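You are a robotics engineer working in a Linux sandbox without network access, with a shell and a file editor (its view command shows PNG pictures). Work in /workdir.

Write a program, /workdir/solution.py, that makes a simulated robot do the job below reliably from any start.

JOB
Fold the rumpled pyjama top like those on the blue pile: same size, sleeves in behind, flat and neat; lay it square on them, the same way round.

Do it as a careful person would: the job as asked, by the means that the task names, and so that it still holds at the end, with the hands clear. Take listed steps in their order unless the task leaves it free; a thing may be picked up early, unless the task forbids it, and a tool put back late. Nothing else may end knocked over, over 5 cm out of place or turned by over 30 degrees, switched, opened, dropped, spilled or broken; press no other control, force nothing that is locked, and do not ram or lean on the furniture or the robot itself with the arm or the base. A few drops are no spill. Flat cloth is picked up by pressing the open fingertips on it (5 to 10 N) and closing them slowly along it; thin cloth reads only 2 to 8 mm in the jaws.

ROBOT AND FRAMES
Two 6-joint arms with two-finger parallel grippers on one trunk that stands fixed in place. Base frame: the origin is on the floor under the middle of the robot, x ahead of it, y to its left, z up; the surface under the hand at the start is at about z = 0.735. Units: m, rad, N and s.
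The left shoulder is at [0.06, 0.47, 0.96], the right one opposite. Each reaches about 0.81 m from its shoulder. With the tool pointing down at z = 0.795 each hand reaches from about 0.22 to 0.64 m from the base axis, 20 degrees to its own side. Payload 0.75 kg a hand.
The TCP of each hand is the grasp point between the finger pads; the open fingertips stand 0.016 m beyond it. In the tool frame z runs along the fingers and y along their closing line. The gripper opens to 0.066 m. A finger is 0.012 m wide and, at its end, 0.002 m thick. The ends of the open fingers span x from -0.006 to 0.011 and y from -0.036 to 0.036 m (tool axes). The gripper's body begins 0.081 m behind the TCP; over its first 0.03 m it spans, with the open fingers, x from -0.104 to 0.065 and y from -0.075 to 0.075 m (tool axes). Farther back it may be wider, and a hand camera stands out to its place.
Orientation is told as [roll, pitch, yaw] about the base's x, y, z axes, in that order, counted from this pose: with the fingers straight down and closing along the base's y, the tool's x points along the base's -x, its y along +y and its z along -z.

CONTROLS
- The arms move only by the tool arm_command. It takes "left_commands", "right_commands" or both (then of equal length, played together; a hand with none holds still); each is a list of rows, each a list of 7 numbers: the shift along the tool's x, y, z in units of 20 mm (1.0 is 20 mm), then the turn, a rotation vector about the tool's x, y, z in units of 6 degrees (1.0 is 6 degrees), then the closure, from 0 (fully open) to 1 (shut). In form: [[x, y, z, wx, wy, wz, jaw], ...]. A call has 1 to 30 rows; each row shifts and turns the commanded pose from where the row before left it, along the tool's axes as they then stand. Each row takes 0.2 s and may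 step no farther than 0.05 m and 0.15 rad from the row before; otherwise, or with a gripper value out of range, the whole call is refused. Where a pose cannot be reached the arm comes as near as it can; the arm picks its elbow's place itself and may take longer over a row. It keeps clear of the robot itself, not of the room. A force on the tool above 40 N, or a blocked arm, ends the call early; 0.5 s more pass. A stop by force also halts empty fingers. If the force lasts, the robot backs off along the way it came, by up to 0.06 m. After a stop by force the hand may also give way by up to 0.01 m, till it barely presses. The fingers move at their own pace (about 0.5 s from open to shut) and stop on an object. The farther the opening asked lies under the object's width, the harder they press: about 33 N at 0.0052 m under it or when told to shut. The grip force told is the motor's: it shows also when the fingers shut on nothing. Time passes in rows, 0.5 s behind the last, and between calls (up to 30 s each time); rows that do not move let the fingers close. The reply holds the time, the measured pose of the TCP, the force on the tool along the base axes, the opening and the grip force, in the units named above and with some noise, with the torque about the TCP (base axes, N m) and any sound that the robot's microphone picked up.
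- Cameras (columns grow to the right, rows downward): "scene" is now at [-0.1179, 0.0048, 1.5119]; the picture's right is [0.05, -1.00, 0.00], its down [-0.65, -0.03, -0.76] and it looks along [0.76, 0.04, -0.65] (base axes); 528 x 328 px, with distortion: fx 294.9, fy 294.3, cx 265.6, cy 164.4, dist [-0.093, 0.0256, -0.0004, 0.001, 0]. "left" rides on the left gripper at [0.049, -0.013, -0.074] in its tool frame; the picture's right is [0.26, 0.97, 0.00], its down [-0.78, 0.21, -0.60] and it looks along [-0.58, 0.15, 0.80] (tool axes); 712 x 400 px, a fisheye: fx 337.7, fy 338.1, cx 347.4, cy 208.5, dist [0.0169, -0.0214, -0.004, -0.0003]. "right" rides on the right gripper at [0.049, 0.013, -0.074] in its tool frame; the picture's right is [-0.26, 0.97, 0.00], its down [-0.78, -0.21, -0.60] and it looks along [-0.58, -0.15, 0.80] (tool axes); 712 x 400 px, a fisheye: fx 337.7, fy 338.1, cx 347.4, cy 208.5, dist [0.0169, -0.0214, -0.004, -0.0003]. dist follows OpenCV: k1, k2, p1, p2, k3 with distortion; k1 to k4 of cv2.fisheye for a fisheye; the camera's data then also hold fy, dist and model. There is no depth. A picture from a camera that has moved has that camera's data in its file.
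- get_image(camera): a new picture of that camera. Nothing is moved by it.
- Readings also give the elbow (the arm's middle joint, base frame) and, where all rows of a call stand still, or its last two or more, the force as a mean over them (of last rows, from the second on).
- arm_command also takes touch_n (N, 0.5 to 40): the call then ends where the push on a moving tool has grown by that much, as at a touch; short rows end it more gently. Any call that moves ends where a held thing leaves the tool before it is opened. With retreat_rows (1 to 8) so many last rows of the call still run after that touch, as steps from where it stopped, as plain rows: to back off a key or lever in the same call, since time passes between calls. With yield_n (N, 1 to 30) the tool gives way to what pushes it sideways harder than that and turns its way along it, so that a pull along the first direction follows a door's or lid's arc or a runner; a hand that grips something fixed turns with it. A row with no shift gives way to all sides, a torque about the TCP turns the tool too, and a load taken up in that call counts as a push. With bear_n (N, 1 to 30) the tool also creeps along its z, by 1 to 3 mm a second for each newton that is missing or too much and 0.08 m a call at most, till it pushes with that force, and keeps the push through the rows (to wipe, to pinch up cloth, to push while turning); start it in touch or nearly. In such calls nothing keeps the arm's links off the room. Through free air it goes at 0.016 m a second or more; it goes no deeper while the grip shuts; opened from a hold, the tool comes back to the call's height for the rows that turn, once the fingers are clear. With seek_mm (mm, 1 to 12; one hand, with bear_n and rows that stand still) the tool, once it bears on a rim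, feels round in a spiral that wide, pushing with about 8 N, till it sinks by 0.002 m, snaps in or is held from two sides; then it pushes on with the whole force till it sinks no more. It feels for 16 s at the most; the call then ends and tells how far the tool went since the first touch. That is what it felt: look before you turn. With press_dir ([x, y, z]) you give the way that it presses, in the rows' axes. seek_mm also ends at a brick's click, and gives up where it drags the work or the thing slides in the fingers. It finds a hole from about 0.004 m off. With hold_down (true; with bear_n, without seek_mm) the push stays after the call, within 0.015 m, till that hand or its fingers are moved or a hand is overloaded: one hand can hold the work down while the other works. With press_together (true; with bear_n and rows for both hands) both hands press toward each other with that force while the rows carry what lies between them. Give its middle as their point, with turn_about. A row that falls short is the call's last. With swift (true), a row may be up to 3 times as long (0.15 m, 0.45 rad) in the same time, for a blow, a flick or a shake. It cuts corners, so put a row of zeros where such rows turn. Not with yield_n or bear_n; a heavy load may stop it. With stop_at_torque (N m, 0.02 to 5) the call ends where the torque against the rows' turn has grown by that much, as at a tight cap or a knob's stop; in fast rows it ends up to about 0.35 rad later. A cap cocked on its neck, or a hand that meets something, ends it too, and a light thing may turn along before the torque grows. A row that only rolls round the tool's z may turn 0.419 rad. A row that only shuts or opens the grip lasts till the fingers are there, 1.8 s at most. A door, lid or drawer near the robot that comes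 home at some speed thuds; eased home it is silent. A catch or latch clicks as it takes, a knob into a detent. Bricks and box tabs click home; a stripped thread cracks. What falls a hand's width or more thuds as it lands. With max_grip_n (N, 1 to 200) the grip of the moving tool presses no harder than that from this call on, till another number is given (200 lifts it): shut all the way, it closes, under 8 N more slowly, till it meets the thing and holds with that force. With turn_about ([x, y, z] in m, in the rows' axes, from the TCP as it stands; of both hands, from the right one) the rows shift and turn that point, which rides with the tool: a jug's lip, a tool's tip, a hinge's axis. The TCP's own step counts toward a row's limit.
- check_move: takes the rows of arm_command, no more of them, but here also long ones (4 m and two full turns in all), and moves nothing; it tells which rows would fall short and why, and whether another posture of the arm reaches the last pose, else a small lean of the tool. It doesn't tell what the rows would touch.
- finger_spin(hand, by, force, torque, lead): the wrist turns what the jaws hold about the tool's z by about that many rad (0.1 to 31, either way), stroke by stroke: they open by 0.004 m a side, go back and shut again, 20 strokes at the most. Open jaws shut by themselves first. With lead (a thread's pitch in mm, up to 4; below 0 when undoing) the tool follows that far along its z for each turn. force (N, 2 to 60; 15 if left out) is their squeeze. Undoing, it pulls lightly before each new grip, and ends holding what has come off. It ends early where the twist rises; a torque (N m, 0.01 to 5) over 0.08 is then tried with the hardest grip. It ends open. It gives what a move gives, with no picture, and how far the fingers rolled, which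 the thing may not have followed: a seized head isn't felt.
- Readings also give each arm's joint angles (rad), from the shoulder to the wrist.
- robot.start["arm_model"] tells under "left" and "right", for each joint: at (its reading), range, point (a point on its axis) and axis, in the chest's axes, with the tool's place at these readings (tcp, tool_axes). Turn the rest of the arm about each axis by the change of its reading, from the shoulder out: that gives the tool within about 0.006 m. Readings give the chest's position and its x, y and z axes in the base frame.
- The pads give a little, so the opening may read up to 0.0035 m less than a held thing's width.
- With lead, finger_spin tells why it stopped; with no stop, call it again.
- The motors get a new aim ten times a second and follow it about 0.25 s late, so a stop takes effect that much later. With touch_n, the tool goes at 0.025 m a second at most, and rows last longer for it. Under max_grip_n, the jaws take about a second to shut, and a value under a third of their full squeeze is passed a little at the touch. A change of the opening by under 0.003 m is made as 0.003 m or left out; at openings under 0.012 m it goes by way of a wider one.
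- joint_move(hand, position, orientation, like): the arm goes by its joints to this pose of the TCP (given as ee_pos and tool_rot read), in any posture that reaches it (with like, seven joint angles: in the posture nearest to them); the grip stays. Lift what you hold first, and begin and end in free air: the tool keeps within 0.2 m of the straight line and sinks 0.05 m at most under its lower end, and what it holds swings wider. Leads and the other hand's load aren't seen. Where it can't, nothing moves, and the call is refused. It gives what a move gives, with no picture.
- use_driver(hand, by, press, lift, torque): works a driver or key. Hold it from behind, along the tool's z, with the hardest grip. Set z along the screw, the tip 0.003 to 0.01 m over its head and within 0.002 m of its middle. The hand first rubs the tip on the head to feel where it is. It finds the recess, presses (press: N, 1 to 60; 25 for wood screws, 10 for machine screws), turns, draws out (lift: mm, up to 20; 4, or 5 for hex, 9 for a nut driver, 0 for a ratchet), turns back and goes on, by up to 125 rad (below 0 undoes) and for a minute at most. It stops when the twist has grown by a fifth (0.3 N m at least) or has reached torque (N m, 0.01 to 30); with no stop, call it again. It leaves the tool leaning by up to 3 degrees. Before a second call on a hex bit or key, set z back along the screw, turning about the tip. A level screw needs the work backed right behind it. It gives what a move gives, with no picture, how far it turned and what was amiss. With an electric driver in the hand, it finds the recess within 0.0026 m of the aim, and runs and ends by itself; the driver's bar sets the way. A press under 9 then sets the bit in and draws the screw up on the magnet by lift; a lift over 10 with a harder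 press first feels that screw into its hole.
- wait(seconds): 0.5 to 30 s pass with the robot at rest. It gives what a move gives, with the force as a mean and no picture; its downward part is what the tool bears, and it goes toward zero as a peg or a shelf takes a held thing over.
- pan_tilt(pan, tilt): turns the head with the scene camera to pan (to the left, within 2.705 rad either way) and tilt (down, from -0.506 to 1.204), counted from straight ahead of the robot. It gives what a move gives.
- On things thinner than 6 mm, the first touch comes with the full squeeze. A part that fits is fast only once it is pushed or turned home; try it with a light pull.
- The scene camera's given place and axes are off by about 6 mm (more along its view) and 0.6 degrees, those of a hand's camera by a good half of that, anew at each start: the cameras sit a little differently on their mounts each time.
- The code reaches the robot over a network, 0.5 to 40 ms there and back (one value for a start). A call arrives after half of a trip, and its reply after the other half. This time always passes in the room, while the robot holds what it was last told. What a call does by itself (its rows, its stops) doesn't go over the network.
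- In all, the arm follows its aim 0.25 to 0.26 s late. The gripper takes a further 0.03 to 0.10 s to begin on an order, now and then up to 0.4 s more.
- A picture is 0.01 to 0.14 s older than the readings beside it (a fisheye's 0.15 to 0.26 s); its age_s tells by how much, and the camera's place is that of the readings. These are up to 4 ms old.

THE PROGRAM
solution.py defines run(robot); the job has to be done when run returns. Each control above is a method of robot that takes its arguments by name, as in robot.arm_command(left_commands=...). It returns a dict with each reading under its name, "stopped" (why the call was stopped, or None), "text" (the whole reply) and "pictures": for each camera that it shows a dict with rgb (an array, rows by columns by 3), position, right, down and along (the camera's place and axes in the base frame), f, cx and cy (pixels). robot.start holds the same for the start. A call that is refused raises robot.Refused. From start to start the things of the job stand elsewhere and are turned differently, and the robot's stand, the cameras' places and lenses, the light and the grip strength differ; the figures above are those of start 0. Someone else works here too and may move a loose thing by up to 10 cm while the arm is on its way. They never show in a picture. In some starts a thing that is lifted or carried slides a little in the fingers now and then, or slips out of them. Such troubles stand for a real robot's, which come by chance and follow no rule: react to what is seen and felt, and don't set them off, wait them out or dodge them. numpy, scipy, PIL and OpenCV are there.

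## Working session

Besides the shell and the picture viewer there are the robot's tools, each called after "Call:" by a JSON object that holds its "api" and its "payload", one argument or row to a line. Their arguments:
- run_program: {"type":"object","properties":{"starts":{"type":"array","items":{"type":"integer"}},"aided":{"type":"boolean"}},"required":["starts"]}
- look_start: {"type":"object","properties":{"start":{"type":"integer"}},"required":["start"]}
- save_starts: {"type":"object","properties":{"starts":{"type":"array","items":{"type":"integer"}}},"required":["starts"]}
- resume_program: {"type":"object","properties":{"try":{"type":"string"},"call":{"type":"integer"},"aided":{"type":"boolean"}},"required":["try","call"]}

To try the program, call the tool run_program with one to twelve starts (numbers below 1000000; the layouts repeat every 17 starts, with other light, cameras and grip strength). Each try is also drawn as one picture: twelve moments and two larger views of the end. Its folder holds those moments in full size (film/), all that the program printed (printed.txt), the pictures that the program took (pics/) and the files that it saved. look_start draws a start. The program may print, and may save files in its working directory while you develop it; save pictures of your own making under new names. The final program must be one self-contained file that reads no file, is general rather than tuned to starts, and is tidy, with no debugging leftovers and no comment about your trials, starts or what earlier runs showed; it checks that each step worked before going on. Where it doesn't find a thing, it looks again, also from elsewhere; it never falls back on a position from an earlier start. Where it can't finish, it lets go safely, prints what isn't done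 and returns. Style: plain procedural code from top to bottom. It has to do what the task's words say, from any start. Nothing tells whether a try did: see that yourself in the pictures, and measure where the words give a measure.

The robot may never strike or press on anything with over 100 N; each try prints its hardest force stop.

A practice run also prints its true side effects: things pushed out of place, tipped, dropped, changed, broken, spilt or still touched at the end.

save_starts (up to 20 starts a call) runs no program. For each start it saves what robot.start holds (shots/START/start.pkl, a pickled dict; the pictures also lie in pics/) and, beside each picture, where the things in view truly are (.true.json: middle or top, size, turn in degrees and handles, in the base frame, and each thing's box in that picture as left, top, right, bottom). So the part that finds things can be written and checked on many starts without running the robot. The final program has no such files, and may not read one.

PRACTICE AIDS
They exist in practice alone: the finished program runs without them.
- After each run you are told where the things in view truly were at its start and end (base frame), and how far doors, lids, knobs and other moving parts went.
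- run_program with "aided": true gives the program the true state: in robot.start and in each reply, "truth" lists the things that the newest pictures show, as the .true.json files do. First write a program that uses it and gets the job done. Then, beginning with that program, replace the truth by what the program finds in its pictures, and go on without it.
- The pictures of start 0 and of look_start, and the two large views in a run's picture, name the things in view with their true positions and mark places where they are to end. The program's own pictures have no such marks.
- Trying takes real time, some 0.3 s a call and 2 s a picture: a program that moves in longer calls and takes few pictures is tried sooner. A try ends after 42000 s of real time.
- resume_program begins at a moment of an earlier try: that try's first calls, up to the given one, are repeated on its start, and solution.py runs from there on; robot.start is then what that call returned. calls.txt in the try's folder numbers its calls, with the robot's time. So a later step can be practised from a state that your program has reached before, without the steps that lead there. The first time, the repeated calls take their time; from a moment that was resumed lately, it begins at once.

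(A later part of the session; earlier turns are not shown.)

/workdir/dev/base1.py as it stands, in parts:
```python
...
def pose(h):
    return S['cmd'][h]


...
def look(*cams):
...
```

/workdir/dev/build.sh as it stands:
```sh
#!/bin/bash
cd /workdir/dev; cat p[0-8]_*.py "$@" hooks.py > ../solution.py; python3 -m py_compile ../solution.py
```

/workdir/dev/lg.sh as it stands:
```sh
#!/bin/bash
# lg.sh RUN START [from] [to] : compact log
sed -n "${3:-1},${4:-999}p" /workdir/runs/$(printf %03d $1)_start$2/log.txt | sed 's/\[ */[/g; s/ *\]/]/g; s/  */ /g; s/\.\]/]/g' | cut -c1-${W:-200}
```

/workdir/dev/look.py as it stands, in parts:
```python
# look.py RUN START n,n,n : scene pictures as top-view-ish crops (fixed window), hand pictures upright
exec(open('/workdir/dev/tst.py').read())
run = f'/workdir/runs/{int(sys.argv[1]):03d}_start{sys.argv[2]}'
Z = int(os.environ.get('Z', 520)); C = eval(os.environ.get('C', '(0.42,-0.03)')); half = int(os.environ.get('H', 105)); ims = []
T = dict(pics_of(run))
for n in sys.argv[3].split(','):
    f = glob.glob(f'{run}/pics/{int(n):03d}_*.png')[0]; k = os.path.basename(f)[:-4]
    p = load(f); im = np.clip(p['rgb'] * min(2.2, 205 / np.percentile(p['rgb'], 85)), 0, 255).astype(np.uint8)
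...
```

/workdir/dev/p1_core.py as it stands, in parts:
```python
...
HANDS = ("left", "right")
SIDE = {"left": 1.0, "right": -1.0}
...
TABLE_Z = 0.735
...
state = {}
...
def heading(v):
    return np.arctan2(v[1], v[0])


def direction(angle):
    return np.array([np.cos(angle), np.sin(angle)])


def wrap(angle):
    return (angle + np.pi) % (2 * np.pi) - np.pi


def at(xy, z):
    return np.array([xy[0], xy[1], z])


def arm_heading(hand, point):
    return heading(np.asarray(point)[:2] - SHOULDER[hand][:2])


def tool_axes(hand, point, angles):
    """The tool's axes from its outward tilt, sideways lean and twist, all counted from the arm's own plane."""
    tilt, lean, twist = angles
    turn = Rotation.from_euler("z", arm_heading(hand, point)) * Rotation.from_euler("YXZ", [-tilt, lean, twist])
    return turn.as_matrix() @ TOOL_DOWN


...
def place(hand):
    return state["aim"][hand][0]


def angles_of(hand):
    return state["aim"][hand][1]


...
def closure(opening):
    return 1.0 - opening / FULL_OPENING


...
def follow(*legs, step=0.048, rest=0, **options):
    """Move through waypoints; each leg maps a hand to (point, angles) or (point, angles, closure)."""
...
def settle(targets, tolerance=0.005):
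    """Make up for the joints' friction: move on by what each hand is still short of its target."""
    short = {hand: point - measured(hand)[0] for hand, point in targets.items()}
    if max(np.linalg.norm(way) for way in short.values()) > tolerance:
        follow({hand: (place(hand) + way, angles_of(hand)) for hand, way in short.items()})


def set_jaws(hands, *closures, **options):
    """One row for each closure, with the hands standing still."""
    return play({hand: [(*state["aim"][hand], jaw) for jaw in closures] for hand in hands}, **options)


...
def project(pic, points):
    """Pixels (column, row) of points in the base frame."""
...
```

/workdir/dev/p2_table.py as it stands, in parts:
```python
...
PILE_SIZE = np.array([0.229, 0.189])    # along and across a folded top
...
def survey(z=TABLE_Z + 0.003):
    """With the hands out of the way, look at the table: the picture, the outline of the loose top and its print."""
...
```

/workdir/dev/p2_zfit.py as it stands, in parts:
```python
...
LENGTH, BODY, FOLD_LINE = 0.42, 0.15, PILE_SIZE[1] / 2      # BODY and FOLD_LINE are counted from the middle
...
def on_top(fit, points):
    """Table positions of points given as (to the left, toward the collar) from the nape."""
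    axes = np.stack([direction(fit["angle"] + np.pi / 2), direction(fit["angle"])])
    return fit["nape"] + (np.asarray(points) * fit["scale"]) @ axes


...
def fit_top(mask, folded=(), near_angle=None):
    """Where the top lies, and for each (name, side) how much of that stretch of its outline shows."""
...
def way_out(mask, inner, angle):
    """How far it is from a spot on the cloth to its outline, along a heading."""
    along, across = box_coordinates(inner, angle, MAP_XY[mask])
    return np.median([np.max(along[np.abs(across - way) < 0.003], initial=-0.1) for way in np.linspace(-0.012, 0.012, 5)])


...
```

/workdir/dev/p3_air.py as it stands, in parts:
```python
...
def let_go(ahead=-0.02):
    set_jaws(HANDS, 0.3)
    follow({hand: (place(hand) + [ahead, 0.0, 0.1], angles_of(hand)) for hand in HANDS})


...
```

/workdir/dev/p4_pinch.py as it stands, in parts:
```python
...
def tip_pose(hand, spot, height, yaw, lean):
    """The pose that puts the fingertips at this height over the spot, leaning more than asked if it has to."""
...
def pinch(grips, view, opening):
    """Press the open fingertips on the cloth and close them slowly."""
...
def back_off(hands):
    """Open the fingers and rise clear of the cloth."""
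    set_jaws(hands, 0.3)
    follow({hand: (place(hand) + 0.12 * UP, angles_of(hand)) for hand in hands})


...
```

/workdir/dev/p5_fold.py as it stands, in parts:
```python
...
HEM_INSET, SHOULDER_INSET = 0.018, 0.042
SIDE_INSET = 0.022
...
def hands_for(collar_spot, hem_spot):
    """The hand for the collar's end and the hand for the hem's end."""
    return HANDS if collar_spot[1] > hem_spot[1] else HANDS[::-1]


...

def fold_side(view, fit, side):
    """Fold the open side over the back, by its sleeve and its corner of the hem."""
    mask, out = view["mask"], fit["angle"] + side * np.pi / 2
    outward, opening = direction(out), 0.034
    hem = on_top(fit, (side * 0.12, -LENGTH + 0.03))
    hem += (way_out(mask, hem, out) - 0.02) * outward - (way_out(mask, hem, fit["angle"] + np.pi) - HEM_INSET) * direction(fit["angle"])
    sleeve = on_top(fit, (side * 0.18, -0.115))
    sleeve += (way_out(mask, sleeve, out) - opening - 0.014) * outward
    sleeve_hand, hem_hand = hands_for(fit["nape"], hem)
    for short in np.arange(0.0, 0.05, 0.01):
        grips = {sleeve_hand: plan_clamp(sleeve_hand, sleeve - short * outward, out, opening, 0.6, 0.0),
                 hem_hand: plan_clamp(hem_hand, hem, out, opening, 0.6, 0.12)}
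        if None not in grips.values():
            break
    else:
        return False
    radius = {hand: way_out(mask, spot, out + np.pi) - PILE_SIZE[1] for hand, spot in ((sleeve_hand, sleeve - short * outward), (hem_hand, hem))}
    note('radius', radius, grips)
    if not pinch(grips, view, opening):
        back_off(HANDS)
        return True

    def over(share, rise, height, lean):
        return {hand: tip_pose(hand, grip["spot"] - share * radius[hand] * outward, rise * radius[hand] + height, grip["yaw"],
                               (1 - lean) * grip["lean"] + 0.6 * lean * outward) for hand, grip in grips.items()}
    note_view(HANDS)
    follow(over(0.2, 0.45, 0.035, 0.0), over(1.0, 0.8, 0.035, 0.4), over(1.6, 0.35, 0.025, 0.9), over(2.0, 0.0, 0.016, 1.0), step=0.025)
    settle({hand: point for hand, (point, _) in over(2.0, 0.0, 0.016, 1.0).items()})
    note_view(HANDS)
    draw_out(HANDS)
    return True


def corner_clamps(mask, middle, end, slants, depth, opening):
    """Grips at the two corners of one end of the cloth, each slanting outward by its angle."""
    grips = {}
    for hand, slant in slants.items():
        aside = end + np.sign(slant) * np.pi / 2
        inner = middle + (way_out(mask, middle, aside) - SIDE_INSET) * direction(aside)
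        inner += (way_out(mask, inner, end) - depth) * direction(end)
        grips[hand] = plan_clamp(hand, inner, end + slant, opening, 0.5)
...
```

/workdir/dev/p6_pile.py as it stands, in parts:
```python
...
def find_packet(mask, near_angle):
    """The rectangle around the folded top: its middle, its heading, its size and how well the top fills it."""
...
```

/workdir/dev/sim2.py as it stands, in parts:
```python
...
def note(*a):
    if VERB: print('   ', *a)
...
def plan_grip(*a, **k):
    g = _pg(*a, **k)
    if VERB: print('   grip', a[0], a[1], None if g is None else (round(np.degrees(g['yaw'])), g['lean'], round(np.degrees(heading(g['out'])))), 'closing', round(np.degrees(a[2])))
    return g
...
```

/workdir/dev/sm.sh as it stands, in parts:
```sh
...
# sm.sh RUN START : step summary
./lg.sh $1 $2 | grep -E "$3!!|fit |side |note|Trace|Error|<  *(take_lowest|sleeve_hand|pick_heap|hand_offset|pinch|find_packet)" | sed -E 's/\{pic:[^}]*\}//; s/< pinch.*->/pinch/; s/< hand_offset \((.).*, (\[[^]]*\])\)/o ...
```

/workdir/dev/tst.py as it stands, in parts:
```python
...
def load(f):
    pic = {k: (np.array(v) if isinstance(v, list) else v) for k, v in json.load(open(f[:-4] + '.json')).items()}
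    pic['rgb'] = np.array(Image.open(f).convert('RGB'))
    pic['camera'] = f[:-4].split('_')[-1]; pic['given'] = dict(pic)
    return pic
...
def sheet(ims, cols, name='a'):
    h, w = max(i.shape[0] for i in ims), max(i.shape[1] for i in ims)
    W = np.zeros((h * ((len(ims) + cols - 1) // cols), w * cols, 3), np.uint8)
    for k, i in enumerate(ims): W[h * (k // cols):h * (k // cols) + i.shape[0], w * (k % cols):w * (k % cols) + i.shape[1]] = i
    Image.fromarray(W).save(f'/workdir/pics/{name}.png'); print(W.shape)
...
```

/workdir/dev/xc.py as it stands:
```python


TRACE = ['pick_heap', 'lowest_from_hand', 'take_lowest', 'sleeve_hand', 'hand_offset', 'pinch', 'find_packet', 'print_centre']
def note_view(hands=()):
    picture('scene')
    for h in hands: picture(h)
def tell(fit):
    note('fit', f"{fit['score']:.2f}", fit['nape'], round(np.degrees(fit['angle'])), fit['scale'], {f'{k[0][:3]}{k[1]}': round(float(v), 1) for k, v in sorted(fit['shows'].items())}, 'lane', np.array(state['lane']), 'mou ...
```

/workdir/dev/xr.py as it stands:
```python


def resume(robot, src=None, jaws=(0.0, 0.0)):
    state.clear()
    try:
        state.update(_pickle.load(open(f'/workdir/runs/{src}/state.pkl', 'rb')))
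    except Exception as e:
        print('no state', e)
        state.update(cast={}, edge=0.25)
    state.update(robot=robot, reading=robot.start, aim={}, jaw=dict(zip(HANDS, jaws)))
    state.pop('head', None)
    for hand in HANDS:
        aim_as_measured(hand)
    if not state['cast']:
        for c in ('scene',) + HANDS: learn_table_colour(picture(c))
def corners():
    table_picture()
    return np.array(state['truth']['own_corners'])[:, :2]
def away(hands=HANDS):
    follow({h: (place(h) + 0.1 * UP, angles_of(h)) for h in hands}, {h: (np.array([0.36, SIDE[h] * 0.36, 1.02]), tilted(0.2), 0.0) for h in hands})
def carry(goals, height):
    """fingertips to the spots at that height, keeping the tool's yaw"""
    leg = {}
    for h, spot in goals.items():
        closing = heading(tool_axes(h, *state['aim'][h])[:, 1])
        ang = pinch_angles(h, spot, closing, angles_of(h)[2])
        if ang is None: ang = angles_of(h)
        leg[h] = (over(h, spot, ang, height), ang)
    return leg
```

View /workdir/pics/a.png

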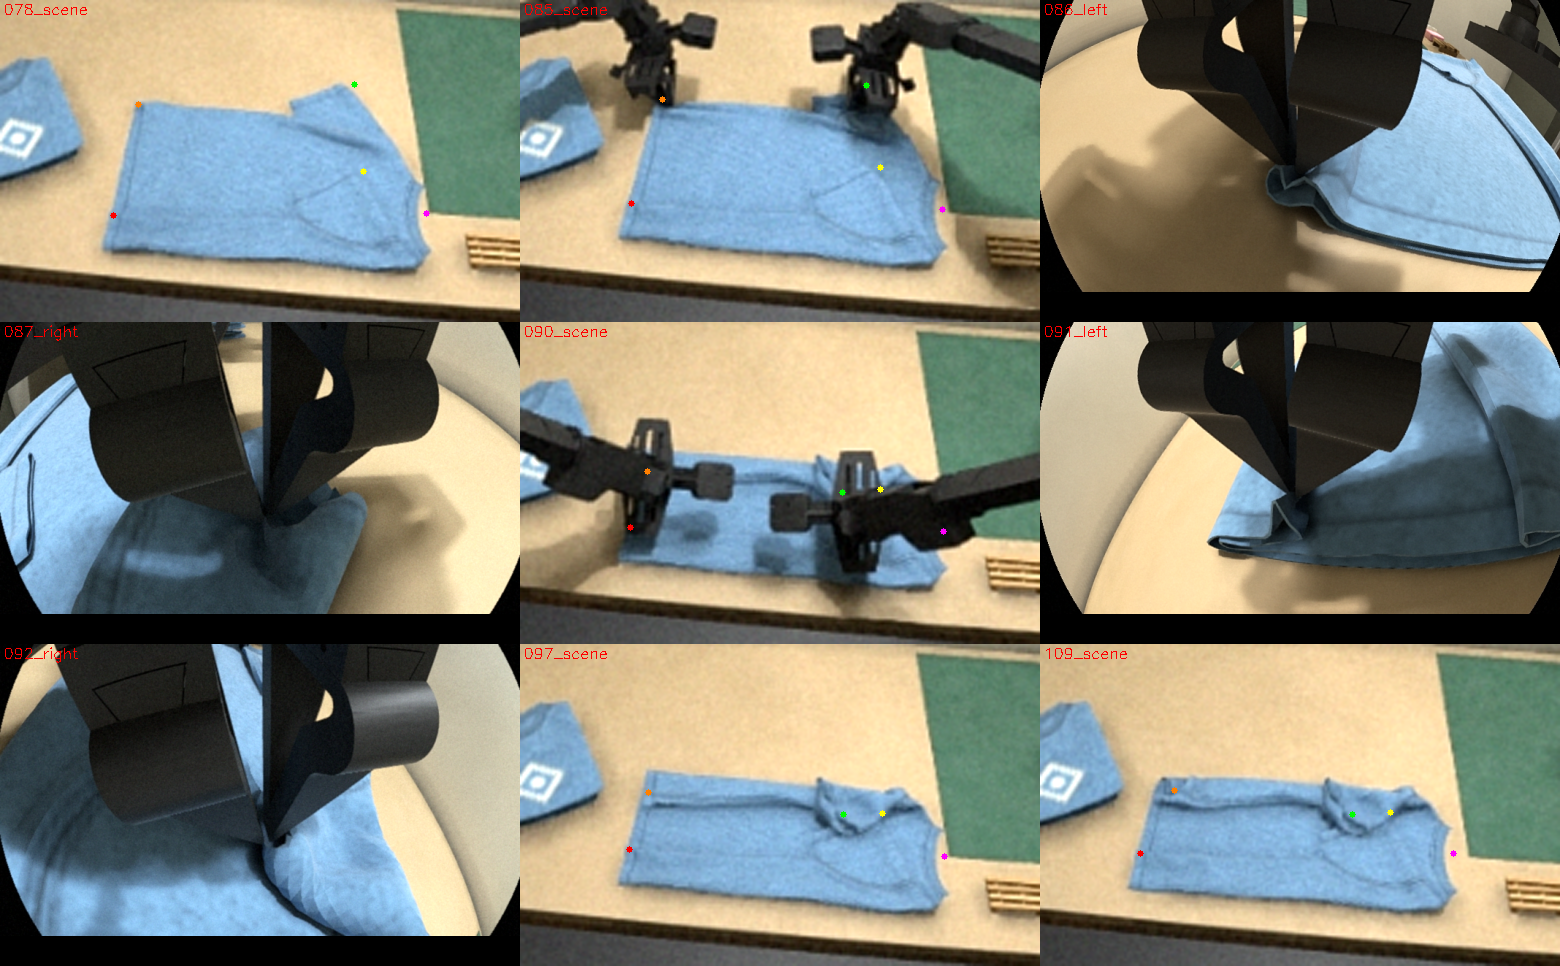

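```bash
cd /workdir/dev; cp -r p*.py old/ 2>/dev/null; mkdir -p old/v4; mv old/p*.py old/v4/; python3 - <<'E'
import re
s=open('p5_fold.py').read()
a=s.index('def fold_side'); 
s=s[:a]+'''def fold_side(view, fit, side):
    """Fold the open side over the back, by its sleeve and its corner of the hem."""
    mask, out = view["mask"], fit["angle"] + side * np.pi / 2
    outward, inset = direction(out), V['open'] / 2 + V['margin']
    hem = on_top(fit, (side * 0.12, -LENGTH + 0.03))
    hem += (way_out(mask, hem, out) - inset) * outward - (way_out(mask, hem, fit["angle"] + np.pi) - HEM_INSET) * direction(fit["angle"])
    sleeve = on_top(fit, (side * 0.18, -0.11))
    sleeve += (way_out(mask, sleeve, out) - inset - 0.008) * outward
    sleeve_hand, hem_hand = hands_for(fit["nape"], hem)
    grips = {sleeve_hand: plan_grip(sleeve_hand, sleeve, out, 0.6), hem_hand: plan_grip(hem_hand, hem, out, 0.6)}
    if None in grips.values():
        return False
    radius = {sleeve_hand: way_out(mask, sleeve, out + np.pi) - PILE_SIZE[1],
              hem_hand: way_out(mask, hem, out + np.pi) - PILE_SIZE[1] + 0.01}
    note('radius', radius, grips)
    if not pinch(grips, view, V['open']):
        back_off(HANDS)
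        return True

    def over(share, rise, height, lean):
        return {hand: tip_pose(hand, grip["spot"] - share * (2 * radius[hand] - 0.03) * outward, rise * radius[hand] + height, grip["yaw"],
                               (1 - lean) * grip["lean"] + 0.5 * lean * outward) for hand, grip in grips.items()}
    note_view(HANDS)
    follow(over(0.05, 0.45, 0.035, 0.0), over(0.45, 0.7, 0.03, 0.4), over(0.8, 0.3, 0.025, 0.9), over(1.0, 0.0, 0.018, 1.0), step=0.025)
    settle({hand: point for hand, (point, _) in over(1.0, 0.0, 0.018, 1.0).items()})
    note_view(HANDS)
    let_go()
    return True


def corner_pinches(mask, middle, end, slants, opening, margin):
    """Grips at the two corners of one end of the cloth, each slanting outward by its angle."""
    grips = {}
    for hand, slant in slants.items():
        aside = end + np.sign(slant) * np.pi / 2
        spot = middle + (way_out(mask, middle, aside) - max(SIDE_INSET, margin + opening / 2 * abs(np.sin(slant)))) * direction(aside)
        spot += (way_out(mask, spot, end) - margin - opening / 2 * np.cos(slant)) * direction(end)
        grips[hand] = plan_grip(hand, spot, end + slant, 0.5)
    return grips


def flipped_yaw(grip, end, share):
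    """A slanting grip has to turn as the cloth is turned over toward the opposite of the heading `end`."""
    return grip["yaw"] - 2 * share * wrap(heading(grip["out"]) - end)


def fold_hem_over(view, fit):
    """Lift the hem by its corners, which draws the collar within reach, and lay it on the shoulders."""
    mask, along, end = view["mask"], direction(fit["angle"]), fit["angle"] + np.pi
    grips = corner_pinches(mask, on_top(fit, (0.0, 0.04 - LENGTH)), end, {"left": -0.01, "right": 0.78}, V['open'], V['margin'])
    if None in grips.values():
        return False
    note('grips', grips)
    if not pinch(grips, view, V['open']):
        back_off(HANDS)
        return True
    note_view(HANDS)
    neck = np.array(state['truth']['neck'][:2])
    hem = np.mean(np.array(state['truth']['own_corners'])[:2, :2], axis=0)
    apart = {hand: 0.003 * SIDE[hand] * direction(fit["angle"] + np.pi / 2) for hand in HANDS}

    def hold(way, height, share, aside=apart):
        return {hand: tip_pose(hand, grip["spot"] + way * along + aside[hand], height, flipped_yaw(grip, end, share),
                               (1 - share) * grip["lean"] + 0.2 * share * direction(arm_heading(hand, grip["spot"] + way * along)))
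                for hand, grip in grips.items()}
    follow(hold(0.0, 0.1, 0.2), hold(0.0, 0.23, 0.4), step=0.035)
    note_view()
    neck = np.array(state['truth']['neck'][:2])
    travel = (neck - grips['left']['spot']) @ along - 0.012 - 0.03
    note('travel', travel)
    follow(hold(travel - 0.17, 0.19, 0.6), hold(travel - 0.07, 0.08, 0.9), step=0.035, rest=1)
    note_view(HANDS)
    follow(hold(travel - 0.02, 0.035, 1.0), hold(travel, 0.02, 1.0), step=0.025)
    settle({hand: point for hand, (point, _) in hold(travel, 0.02, 1.0).items()})
    note_view(HANDS)
    set_jaws(HANDS, closure(0.03))
    follow({hand: (place(hand) + at(0.01 * along, 0.1), angles_of(hand)) for hand in HANDS})
    return True
'''
open('p5_fold.py','w').write(s)
E
cat > xt.py <<'E'
import os as _os
def ticket(variants):
    for k in range(100):
        try:
            _os.mkdir(f'/tmp/tickets/{k}'); break
        except FileExistsError: pass
        except Exception as e:
            print('ticket', e); k = 0; break
    print('variant', k, variants[k % len(variants)])
    return variants[k % len(variants)]
def widths(view, fit):
    note('widths', np.array([way_out(view['mask'], on_top(fit, (0, b)), fit['angle'] + np.pi / 2) + way_out(view['mask'], on_top(fit, (0, b)), fit['angle'] - np.pi / 2) for b in (-0.05, -0.13, -0.21, -0.3, -0.39)]))
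def can(hand, pose):
    p0, a0 = place(hand), tool_axes(hand, *state['aim'][hand])
    a1 = tool_axes(hand, *pose)
    row = [float(v) for v in (*(a0.T @ (pose[0] - p0) / 0.02), *(Rotation.from_matrix(a0.T @ a1).as_rotvec() / np.radians(6)), 0.0)]
    return state['robot'].check_move(**{hand + '_commands': [row]})['text']
E
cat > x9.py <<'E'
V = ticket([dict(open=0.045, margin=0.006), dict(open=0.05, margin=-0.008)])
def run(robot):
    resume(robot, '021_start10')
    view = survey()
    if V['margin'] > 0:
        for x, y in ((0.30, 0.0), (0.30, 0.1), (0.30, 0.16)):
            for lean in ((0, 0.4), (0.2, 0.4), (0.3, 0.3), (0.4, 0.3), (0.4, 0.4), (0.5, 0.4), (0.6, 0.3)):
                note(x, y, lean, can('right', tip_pose('right', (x, y), 0.03, 0.78, lean))[:150].replace('\n', ' '))
    fit = fit_top(view['mask'], (-1,), -np.pi / 2); tell(fit); widths(view, fit)
    fold_side(view, fit, 1)
    view = survey()
    fit = fit_top(view['mask'], (1, -1), fit['angle']); tell(fit); widths(view, fit)
    fold_hem_over(view, fit)
    view = survey(TABLE_Z + 0.008)
    find_packet(view['mask'], fit['angle'])
E
rm -rf /tmp/tickets; mkdir -p /tmp/tickets; chmod 777 /tmp/tickets; ./build.sh xr.py xc.py xt.py x9.py
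```

```text
(no output)
```

Call:
{"api": "resume_program", "payload": {
  "try": "021_start10",
  "call": 59
}}

```text
start 10: the program ran to its end; ended at 153 s after 64 calls; force stops 0; side effects: none; picture: runs/022_start10/film.png
truly, at the start (base frame, m): rumpled pyjama top middle [0.475, -0.005, 0.757], its own corners (two of the hem, then the upper outer ends) [[0.427, -0.033, 0.738], [0.478, 0.001, 0.737], [0.514, -0.063, 0.736], [0.42, 0.105, 0.736]], the middle of its top edge [0.517, 0.035, 0.737], 22% lying open; folded pyjama top middle [0.478, 0.344, 0.766], turned -59.0 degrees; folded pyjama top middle [0.484, 0.349, 0.745], turned -61.0 degrees; slatted drainer middle [0.32, -0.355, 0.744], turned 0.0 degrees; pink soap middle [0.32, -0.47, 0.747], turned 0.0 degrees
truly, at the end (base frame, m): rumpled pyjama top middle [0.389, -0.077, 0.747], its own corners (two of the hem, then the upper outer ends) [[0.334, -0.207, 0.741], [0.408, -0.238, 0.742], [0.406, -0.075, 0.751], [0.432, -0.078, 0.741]], the middle of its top edge [0.349, -0.135, 0.737], 31% lying open; pink soap middle [0.32, -0.47, 0.747], turned 0.0 degrees; soap dish middle [0.32, -0.595, 0.75], turned 0.0 degrees; slatted drainer middle [0.32, -0.355, 0.744], turned 0.0 degrees; soap lid middle [0.32, -0.72, 0.759], turned 0.0 degrees; folded pyjama top middle [0.478, 0.344, 0.766], turned -59.0 degrees; folded pyjama top middle [0.484, 0.349, 0.745], turned -61.0 degrees
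variant 0 {'open': 0.045, 'margin': 0.006}
```

Call:
{"api": "resume_program", "payload": {
  "try": "021_start10",
  "call": 59
}}

```text
start 10: the program ran to its end; ended at 150 s after 44 calls; force stops 0; side effects: none; picture: runs/023_start10/film.png
truly, at the start (base frame, m): rumpled pyjama top middle [0.475, -0.005, 0.757], its own corners (two of the hem, then the upper outer ends) [[0.427, -0.033, 0.738], [0.478, 0.001, 0.737], [0.514, -0.063, 0.736], [0.42, 0.105, 0.736]], the middle of its top edge [0.517, 0.035, 0.737], 22% lying open; folded pyjama top middle [0.478, 0.344, 0.766], turned -59.0 degrees; folded pyjama top middle [0.484, 0.349, 0.745], turned -61.0 degrees; slatted drainer middle [0.32, -0.355, 0.744], turned 0.0 degrees; pink soap middle [0.32, -0.47, 0.747], turned 0.0 degrees
truly, at the end (base frame, m): rumpled pyjama top middle [0.38, -0.077, 0.747], its own corners (two of the hem, then the upper outer ends) [[0.306, -0.201, 0.737], [0.401, -0.232, 0.739], [0.401, -0.072, 0.754], [0.432, -0.087, 0.74]], the middle of its top edge [0.357, -0.153, 0.737], 32% lying open; pink soap middle [0.32, -0.47, 0.747], turned 0.0 degrees; soap dish middle [0.32, -0.595, 0.75], turned 0.0 degrees; slatted drainer middle [0.32, -0.355, 0.744], turned 0.0 degrees; soap lid middle [0.32, -0.72, 0.759], turned 0.0 degrees; folded pyjama top middle [0.478, 0.344, 0.766], turned -59.0 degrees; folded pyjama top middle [0.484, 0.349, 0.745], turned -61.0 degrees
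variant 1 {'open': 0.05, 'margin': -0.008}
```

```bash
ls /tmp/tickets; ls -la --time-style=full-iso /workdir/runs/02[23]*/
```

```text
0
1
/workdir/runs/022_start10/:
total 6820
drwxr-xr-x  4 agent agent    4096 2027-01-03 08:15:44.588670907 +0000 .
drwxr-xr-x 52 agent agent    4096 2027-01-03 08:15:53.916671301 +0000 ..
-rw-r--r--  1 agent agent    2669 1970-01-01 00:00:00.000000000 +0000 calls.txt
drwxr-xr-x  2 agent agent    4096 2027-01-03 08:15:44.548670906 +0000 film
-rw-r--r--  1 agent agent 1158941 1970-01-01 00:00:00.000000000 +0000 film.png
-rw-r--r--  1 agent agent    7416 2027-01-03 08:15:34.624670487 +0000 log.txt
drwxr-xr-x  2 agent agent    4096 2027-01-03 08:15:33.986974641 +0000 pics
-rw-r--r--  1 agent agent      43 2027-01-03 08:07:59.344651284 +0000 printed.txt
-rw-r--r--  1 agent agent   54759 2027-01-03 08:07:57.824318578 +0000 solution.py
-rw-r--r--  1 agent agent 5730454 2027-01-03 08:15:34.628837330 +0000 state.pkl

/workdir/runs/023_start10/:
total 6756
drwxr-xr-x  4 agent agent    4096 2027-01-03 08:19:32.744680531 +0000 .
drwxr-xr-x 52 agent agent    4096 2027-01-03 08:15:53.916671301 +0000 ..
-rw-r--r--  1 agent agent    2210 1970-01-01 00:00:00.000000000 +0000 calls.txt
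drwxr-xr-x  2 agent agent    4096 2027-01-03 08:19:32.720680530 +0000 film
-rw-r--r--  1 agent agent 1091633 1970-01-01 00:00:00.000000000 +0000 film.png
-rw-r--r--  1 agent agent    6429 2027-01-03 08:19:22.772680110 +0000 log.txt
drwxr-xr-x  2 agent agent    4096 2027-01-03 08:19:22.150784256 +0000 pics
-rw-r--r--  1 agent agent      43 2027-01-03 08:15:55.296671359 +0000 printed.txt
-rw-r--r--  1 agent agent   54759 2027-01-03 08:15:53.927144723 +0000 solution.py
-rw-r--r--  1 agent agent 5730455 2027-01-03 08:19:22.779619086 +0000 state.pkl
```

```bash
cd /workdir/dev; for r in 22 23; do ./lg.sh $r 10 | grep -v -E "hand_offset|_left|_right|radius|grips" | sed 's/pile (.*//; s/q4=[-.0-9]*//g; s/< pinch.*->/pinch/' | cut -c1-150; done; ls ../runs/022_start10/pics/*.png | xargs -n1 basename | tr '\n' ' '; echo; ls ../runs/023_start10/pics/*.png | xargs -n1 basename | tr '\n' ' '
```

```text
 104.7 139 #1 14 l[0.237 0.503 1.026] e[-3. 3. -4] F[-0. -0. -8] w66.0  r[0.242 -0.497 1.024] e[2. 3. -6] F[3. 1. -8] w65.8 
 105.7 142 #3 pic ['081_scene'] pile
 105.7 143 0.3 0.0 (0, 0.4) every row is in reach
 105.7 143 0.3 0.0 (0.2, 0.4) every row is in reach
 105.7 144 0.3 0.0 (0.3, 0.3) every row is in reach
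 105.7 144 0.3 0.0 (0.4, 0.3) every row is in reach
 105.7 144 0.3 0.0 (0.4, 0.4) every row is in reach
 105.7 144 0.3 0.0 (0.5, 0.4) every row is in reach
 105.7 144 0.3 0.0 (0.6, 0.3) every row is in reach
 105.7 144 0.3 0.1 (0, 0.4) every row is in reach
 105.7 144 0.3 0.1 (0.2, 0.4) every row is in reach
 105.7 144 0.3 0.1 (0.3, 0.3) every row is in reach
 105.7 144 0.3 0.1 (0.4, 0.3) every row is in reach
 105.7 144 0.3 0.1 (0.4, 0.4) every row is in reach
 105.7 144 0.3 0.1 (0.5, 0.4) every row is in reach
 105.7 144 0.3 0.1 (0.6, 0.3) every row is in reach
 105.7 144 0.3 0.16 (0, 0.4) every row is in reach
 105.7 144 0.3 0.16 (0.2, 0.4) every row is in reach
 105.7 145 0.3 0.16 (0.3, 0.3) every row is in reach
 105.7 145 0.3 0.16 (0.4, 0.3) every row is in reach
 105.7 145 0.3 0.16 (0.4, 0.4) every row is in reach
 105.7 145 0.3 0.16 (0.5, 0.4) every row is in reach
 105.7 145 0.3 0.16 (0.6, 0.3) every row is in reach
 105.7 145 fit 0.90 [0.384 -0.254] -91 [1.019 0.983] {'hem-1': 1.0, 'hem1': 1.0, 'nec-1': 1.0, 'nec1': 0.9, 'sho-1': 1.0, 'sho1': 1.0, 'sid-1': 1.0, '
 105.7 145 widths [0.266 0.304 0.25 0.256 0.26]
 110.6 148 #25 17 l[0.518 0.132 0.812] e[-1. -1. 16] F[2. -1. 5] w45.0  r[0.574 -0.146 0.806] e[2. 4. 10] F[-3. -2. 3] w43.8 
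 111.9 150 #28 3 l[0.519 0.132 0.769] e[-1. -4. 18] F[4. -3. 5] w45.0  r[0.566 -0.15 0.771] e[4. 6. 14] F[5. 3. 4] w43.8 
 114.6 172 #29 11 l[0.52 0.131 0.753] e[-0. -5. 2] F[-5. 4. 12] w3.8  r[0.568 -0.146 0.756] e[5. 10. -1] F[-20. -12. 10] w4.1 
 114.6 172 pinch True
 114.6 172 #30 pic ['109_scene'] pile
 117.7 206 #33 12 l[0.435 0.132 0.76] e[-2. 1. -7] F[6. -7. -1] w3.8  r[0.411 -0.132 0.771] e[6. 8. 4] F[2. 4. 3] w3.9 
 118.4 214 #34 1 l[0.433 0.133 0.759] e[-5. 2. -15] F[5. -5. -6] w3.9  r[0.405 -0.14 0.762] e[5. 7. -2] F[4. 5. 2] w4.0 
 118.4 214 #35 pic ['114_scene'] pile
 119.8 229 #38 1 l[0.436 0.132 0.763] e[-2. 2. -11] F[-2. 4. 6] w45.4  r[0.405 -0.14 0.763] e[6. 7. -0] F[2. 2. 5] w44.8 
 120.9 237 #39 3 l[0.415 0.135 0.857] e[-4. 4. -17] F[10. -10. -7] w46.4  r[0.383 -0.144 0.849] e[3. 3. -15] F[7. 8. -6] w45.8 
 124.5 241 #40 14 l[0.234 0.506 1.008] e[-6. 6. -22] F[4. -2. -7] w64.4  r[0.241 -0.499 1.013] e[1. 1. -17] F[2. 1. -8] w64.8 
 124.5 241 #41 pic ['120_scene'] pile
 124.5 242 fit 0.99 [0.388 -0.251] -90 [1.008 0.994] {'hem-1': 1.0, 'hem1': 1.0, 'nec-1': 1.0, 'nec1': 0.9, 'sho-1': 1.0, 'sho1': 1.0, 'sid-1': 1.0, '
 124.5 242 widths [0.188 0.188 0.19 0.194 0.188]
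 129.6 245 #42 19 l[0.459 0.133 0.797] e[-2. -3. 1] F[4. -2. 6] w46.2  r[0.313 0.145 0.794] e[3. 3. -1] F[-8. -22. 4] w44.8 
 131.4 257 #45 2 l[0.459 0.145 0.764] e[-2. -4. -1] F[-2. 3. 4] w46.1  r[0.304 0.131 0.755] e[5. -1. -13] F[6. 18. -3] w44.8 
 134.2 285 #46 11 l[0.458 0.141 0.753] e[-2. -8. -12] F[2. -3. 13] w7.5  r[0.312 0.143 0.752] e[13. 12. -16] F[-5. -17. 10] w4.8 
 134.2 285 pinch True
 134.2 285 #47 pic ['127_scene'] pile
 136.6 313 #50 8 l[0.451 0.147 0.956] e[-9. 5. -25] F[-1. -0. -7] w6.3  r[0.315 0.145 0.952] e[5. 5. -27] F[7. 18. -1] w3.8 
 136.6 314 #51 pic ['131_scene'] pile
 136.6 314 travel 0.33989483630706274
 139.3 350 #52 11 l[0.444 -0.116 0.826] e[-10. 5. -2] F[-13. 20. 4] w6.1  r[0.32 -0.117 0.821] e[8. 10. -10] F[6. 8. -1] w3.9 
 139.3 351 #53 pic ['133_scene'] pile
 141.2 376 #56 4 l[0.434 -0.164 0.772] e[-6. 3. -0] F[-13. 22. 7] w5.4  r[0.321 -0.182 0.768] e[10. 15. -3] F[2. 4. 6] w3.9 
 142.0 386 #57 1 l[0.434 -0.164 0.772] e[-9. 2. -1] F[-11. 17. 5] w5.4  r[0.31 -0.199 0.76] e[8. 12. -13] F[8. 9. -5] w3.9 
 142.0 386 #58 pic ['138_scene'] pile
 148.0 437 #61 1 l[0.434 -0.163 0.772] e[-9. 2. -2] F[-4. 9. 3] w30.4  r[0.309 -0.2 0.759] e[8. 11. -14] F[7. 7. -6] w29.9 
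 149.3 448 #62 3 l[0.433 -0.168 0.845] e[-11. 7. -28] F[16. -26. -5] w30.4  r[0.306 -0.214 0.856] e[5. 8. -18] F[-2. -0. -10] w29.9 
 153.2 454 #63 16 l[0.229 0.505 1.009] e[-11. 5. -21] F[5. -0. -8] w64.4  r[0.246 -0.493 1.01] e[6. 7. -20] F[3. 1. -8] w63.9 
 153.2 455 #64 pic ['145_scene'] pile
 153.2 455 < find_packet (<(380, 581)>, -1.577) -> {centre:[0.383 -0.104], angle:-1.821, size:[0.232 0.208], fill:0.910}
 104.6 2 #1 14 l[0.237 0.503 1.026] e[-3. 3. -4] F[0. -0. -8] w66.0  r[0.242 -0.497 1.025] e[2. 3. -5] F[2. 1. -8] w65.8 
 105.6 3 #3 pic ['082_scene'] pile
 105.6 4 fit 0.89 [0.384 -0.254] -91 [1.019 0.984] {'hem-1': 1.0, 'hem1': 1.0, 'nec-1': 1.0, 'nec1': 0.9, 'sho-1': 1.0, 'sho1': 1.0, 'sid-1': 1.0, 'si
 105.6 4 widths [0.266 0.304 0.25 0.256 0.26]
 110.4 7 #4 17 l[0.53 0.132 0.813] e[-2. -2. 17] F[4. -2. 5] w50.0  r[0.585 -0.148 0.808] e[4. 4. 12] F[6. 3. 4] w49.8 
 111.7 10 #7 3 l[0.528 0.133 0.765] e[-4. -3. 15] F[-12. 8. 4] w50.0  r[0.576 -0.149 0.768] e[5. 5. 14] F[6. 2. 4] w49.8 
 114.4 25 #8 11 l[0.531 0.131 0.753] e[-1. -5. 2] F[-19. 11. 12] w5.9  r[0.576 -0.145 0.757] e[5. 10. 2] F[-12. -7. 10] w3.5 
 114.4 25 pinch True
 114.4 26 #9 pic ['089_scene'] pile
 118.1 53 #12 15 l[0.424 0.134 0.761] e[-1. 2. -6] F[5. -7. -1] w2.3  r[0.401 -0.127 0.769] e[6. 9. 2] F[2. 3. 5] w3.2 
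 118.8 59 #13 1 l[0.422 0.135 0.76] e[-4. 4. -13] F[1. -1. -5] w2.3  r[0.393 -0.138 0.759] e[4. 7. -5] F[4. 6. 0] w3.2 
 118.8 59 #14 pic ['094_scene'] pile
 120.6 71 #17 1 l[0.424 0.134 0.763] e[-2. 3. -10] F[-2. 2. 5] w45.1  r[0.394 -0.137 0.763] e[5. 7. -2] F[2. -2. 5] w44.7 
 121.7 78 #18 3 l[0.403 0.135 0.857] e[-3. 4. -16] F[9. -10. -6] w45.9  r[0.371 -0.141 0.851] e[3. 3. -14] F[7. 9. -6] w46.0 
 125.2 80 #19 14 l[0.234 0.506 1.008] e[-6. 6. -22] F[4. 0. -9] w64.9  r[0.241 -0.498 1.013] e[1. 2. -17] F[3. 0. -9] w65.0 
 125.2 81 #20 pic ['101_scene'] pile
 125.2 81 fit 1.00 [0.379 -0.252] -92 [0.993 0.997] {'hem-1': 1.0, 'hem1': 1.0, 'nec-1': 1.0, 'nec1': 1.0, 'sho-1': 1.0, 'sho1': 1.0, 'sid-1': 1.0, 's
 125.2 81 widths [0.184 0.184 0.186 0.188 0.19]
 130.5 84 #21 19 l[0.462 0.142 0.797] e[-1. -2. 1] F[0. -1. 4] w48.9  r[0.312 0.158 0.793] e[3. 5. -1] F[-6. -18. 4] w51.0 
 131.9 90 #24 2 l[0.464 0.154 0.766] e[-1. -4. -0] F[2. -3. 4] w48.9  r[0.304 0.14 0.751] e[4. 0. -16] F[6. 20. -4] w48.8 
 132.6 95 #25 1 l[0.462 0.157 0.763] e[-2. -3. -3] F[4. -5. 3] w49.0  r[0.302 0.142 0.753] e[4. -3. -14] F[-3. -13. -1] w49.0 
 135.3 115 #26 11 l[0.459 0.152 0.753] e[-4. -8. -13] F[-6. 2. 12] w7.9  r[0.309 0.157 0.751] e[10. 13. -16] F[-6. -23. 10] w6.1 
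 135.3 115 pinch True
 135.3 116 #27 pic ['109_scene'] pile
 137.5 134 #30 8 l[0.45 0.16 0.957] e[-11. 8. -24] F[-2. 0. -8] w3.8  r[0.313 0.161 0.946] e[7. 6. -33] F[3. 7. -5] w3.8 
 137.5 135 #31 pic ['113_scene'] pile
 137.5 135 travel 0.3525808896938887
 140.5 158 #32 12 l[0.438 -0.118 0.829] e[-11. 4. 1] F[-10. 15. 4] w3.8  r[0.312 -0.114 0.823] e[9. 11. -8] F[6. 8. -1] w3.8 
 140.5 159 #33 pic ['115_scene'] pile
 142.1 174 #36 4 l[0.426 -0.167 0.775] e[-9. 3. 4] F[-9. 17. 6] w3.7  r[0.31 -0.179 0.77] e[9. 15. -1] F[1. 4. 5] w3.8 
 142.9 181 #37 1 l[0.427 -0.167 0.776] e[-13. -1. 6] F[-4. 7. 6] w3.7  r[0.299 -0.198 0.76] e[7. 11. -12] F[8. 10. -6] w3.8 
 142.9 181 #38 pic ['120_scene'] pile
 144.7 196 #41 1 l[0.428 -0.168 0.777] e[-12. -2. 7] F[3. -4. 0] w29.7  r[0.299 -0.199 0.759] e[6. 9. -12] F[6. 8. -7] w29.8 
 145.8 202 #42 3 l[0.429 -0.169 0.842] e[-11. 7. -28] F[3. -5. -7] w29.7  r[0.298 -0.213 0.854] e[5. 5. -18] F[-2. -0. -8] w29.8 
 149.5 206 #43 16 l[0.229 0.507 1.012] e[-11. 7. -18] F[0. -2. -8] w65.7  r[0.247 -0.492 1.012] e[7. 8. -18] F[2. 1. -9] w65.8 
 149.5 207 #44 pic ['126_scene'] pile
 149.5 207 < find_packet (<(380, 581)>, -1.597) -> {centre:[0.379 -0.101], angle:-1.841, size:[0.229 0.2], fill:0.985}
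081_scene.png 104_right.png 105_left.png 109_scene.png 110_left.png 111_right.png 114_scene.png 115_left.png 116_right.png 120_scene.png 122_left.png 123_right.png 127_scene.png 128_left.png 129_right.png 131_scene.png 133_scene.png 134_left.png 135_right.png 138_scene.png 139_left.png 140_right.png 145_scene.png 
082_scene.png 084_right.png 085_left.png 089_scene.png 090_left.png 091_right.png 094_scene.png 095_left.png 096_right.png 101_scene.png 103_left.png 104_right.png 109_scene.png 110_left.png 111_right.png 113_scene.png 115_scene.png 116_left.png 117_right.png 120_scene.png 121_left.png 122_right.png 126_scene.png 
```

```bash
cd /workdir/dev; cat > two.py <<'E'
# two.py RUN:START:n,n,n RUN:START:n,n ... : like look.py over several runs
exec(open('/workdir/dev/tst.py').read())
Z = int(os.environ.get('Z', 400)); C = eval(os.environ.get('C', '(0.42,-0.03)')); half = int(os.environ.get('H', 105)); ims = []
for arg in sys.argv[1:]:
    r, s, ns = arg.split(':'); run = f'/workdir/runs/{int(r):03d}_start{s}'
    for n in ns.split(','):
        f = glob.glob(f'{run}/pics/{int(n):03d}_*.png')[0] if n != 'L' else sorted(glob.glob(f'{run}/pics/*scene.png'), key=lambda x: int(os.path.basename(x).split('_')[0]))[-1]
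        k = os.path.basename(f)[:-4]
        p = load(f); im = np.clip(p['rgb'] * min(2.2, 205 / np.percentile(p['rgb'], 85)), 0, 255).astype(np.uint8)
        if 'scene' in k:
            hv = int(half * 0.62); c = project(p, np.array([*C, 0.76])); x0, y0 = int(np.clip(c[0] - half, 0, 528 - 2 * half)), int(np.clip(c[1] - hv, 0, 328 - 2 * hv))
            sc = Z / (2 * half); im = cv2.resize(im[y0:y0 + 2 * hv, x0:x0 + 2 * half], None, fx=sc, fy=sc, interpolation=cv2.INTER_CUBIC)
        else: im = cv2.resize(np.ascontiguousarray(im[::-1, ::-1][:, 33:679]), (Z, int(Z * 0.62)), interpolation=cv2.INTER_AREA)
        cv2.putText(im, f'{r}/{s} {k}', (3, 14), 0, 0.45, (255, 0, 0)); ims.append(im)
sheet(ims, int(os.environ.get('COLS', 4)))
E
python3 two.py 22:10:120,131,133,145,128,129,139,140 23:10:101,113,115,126,110,111,121,122
```

```text
(992, 1600, 3)
```

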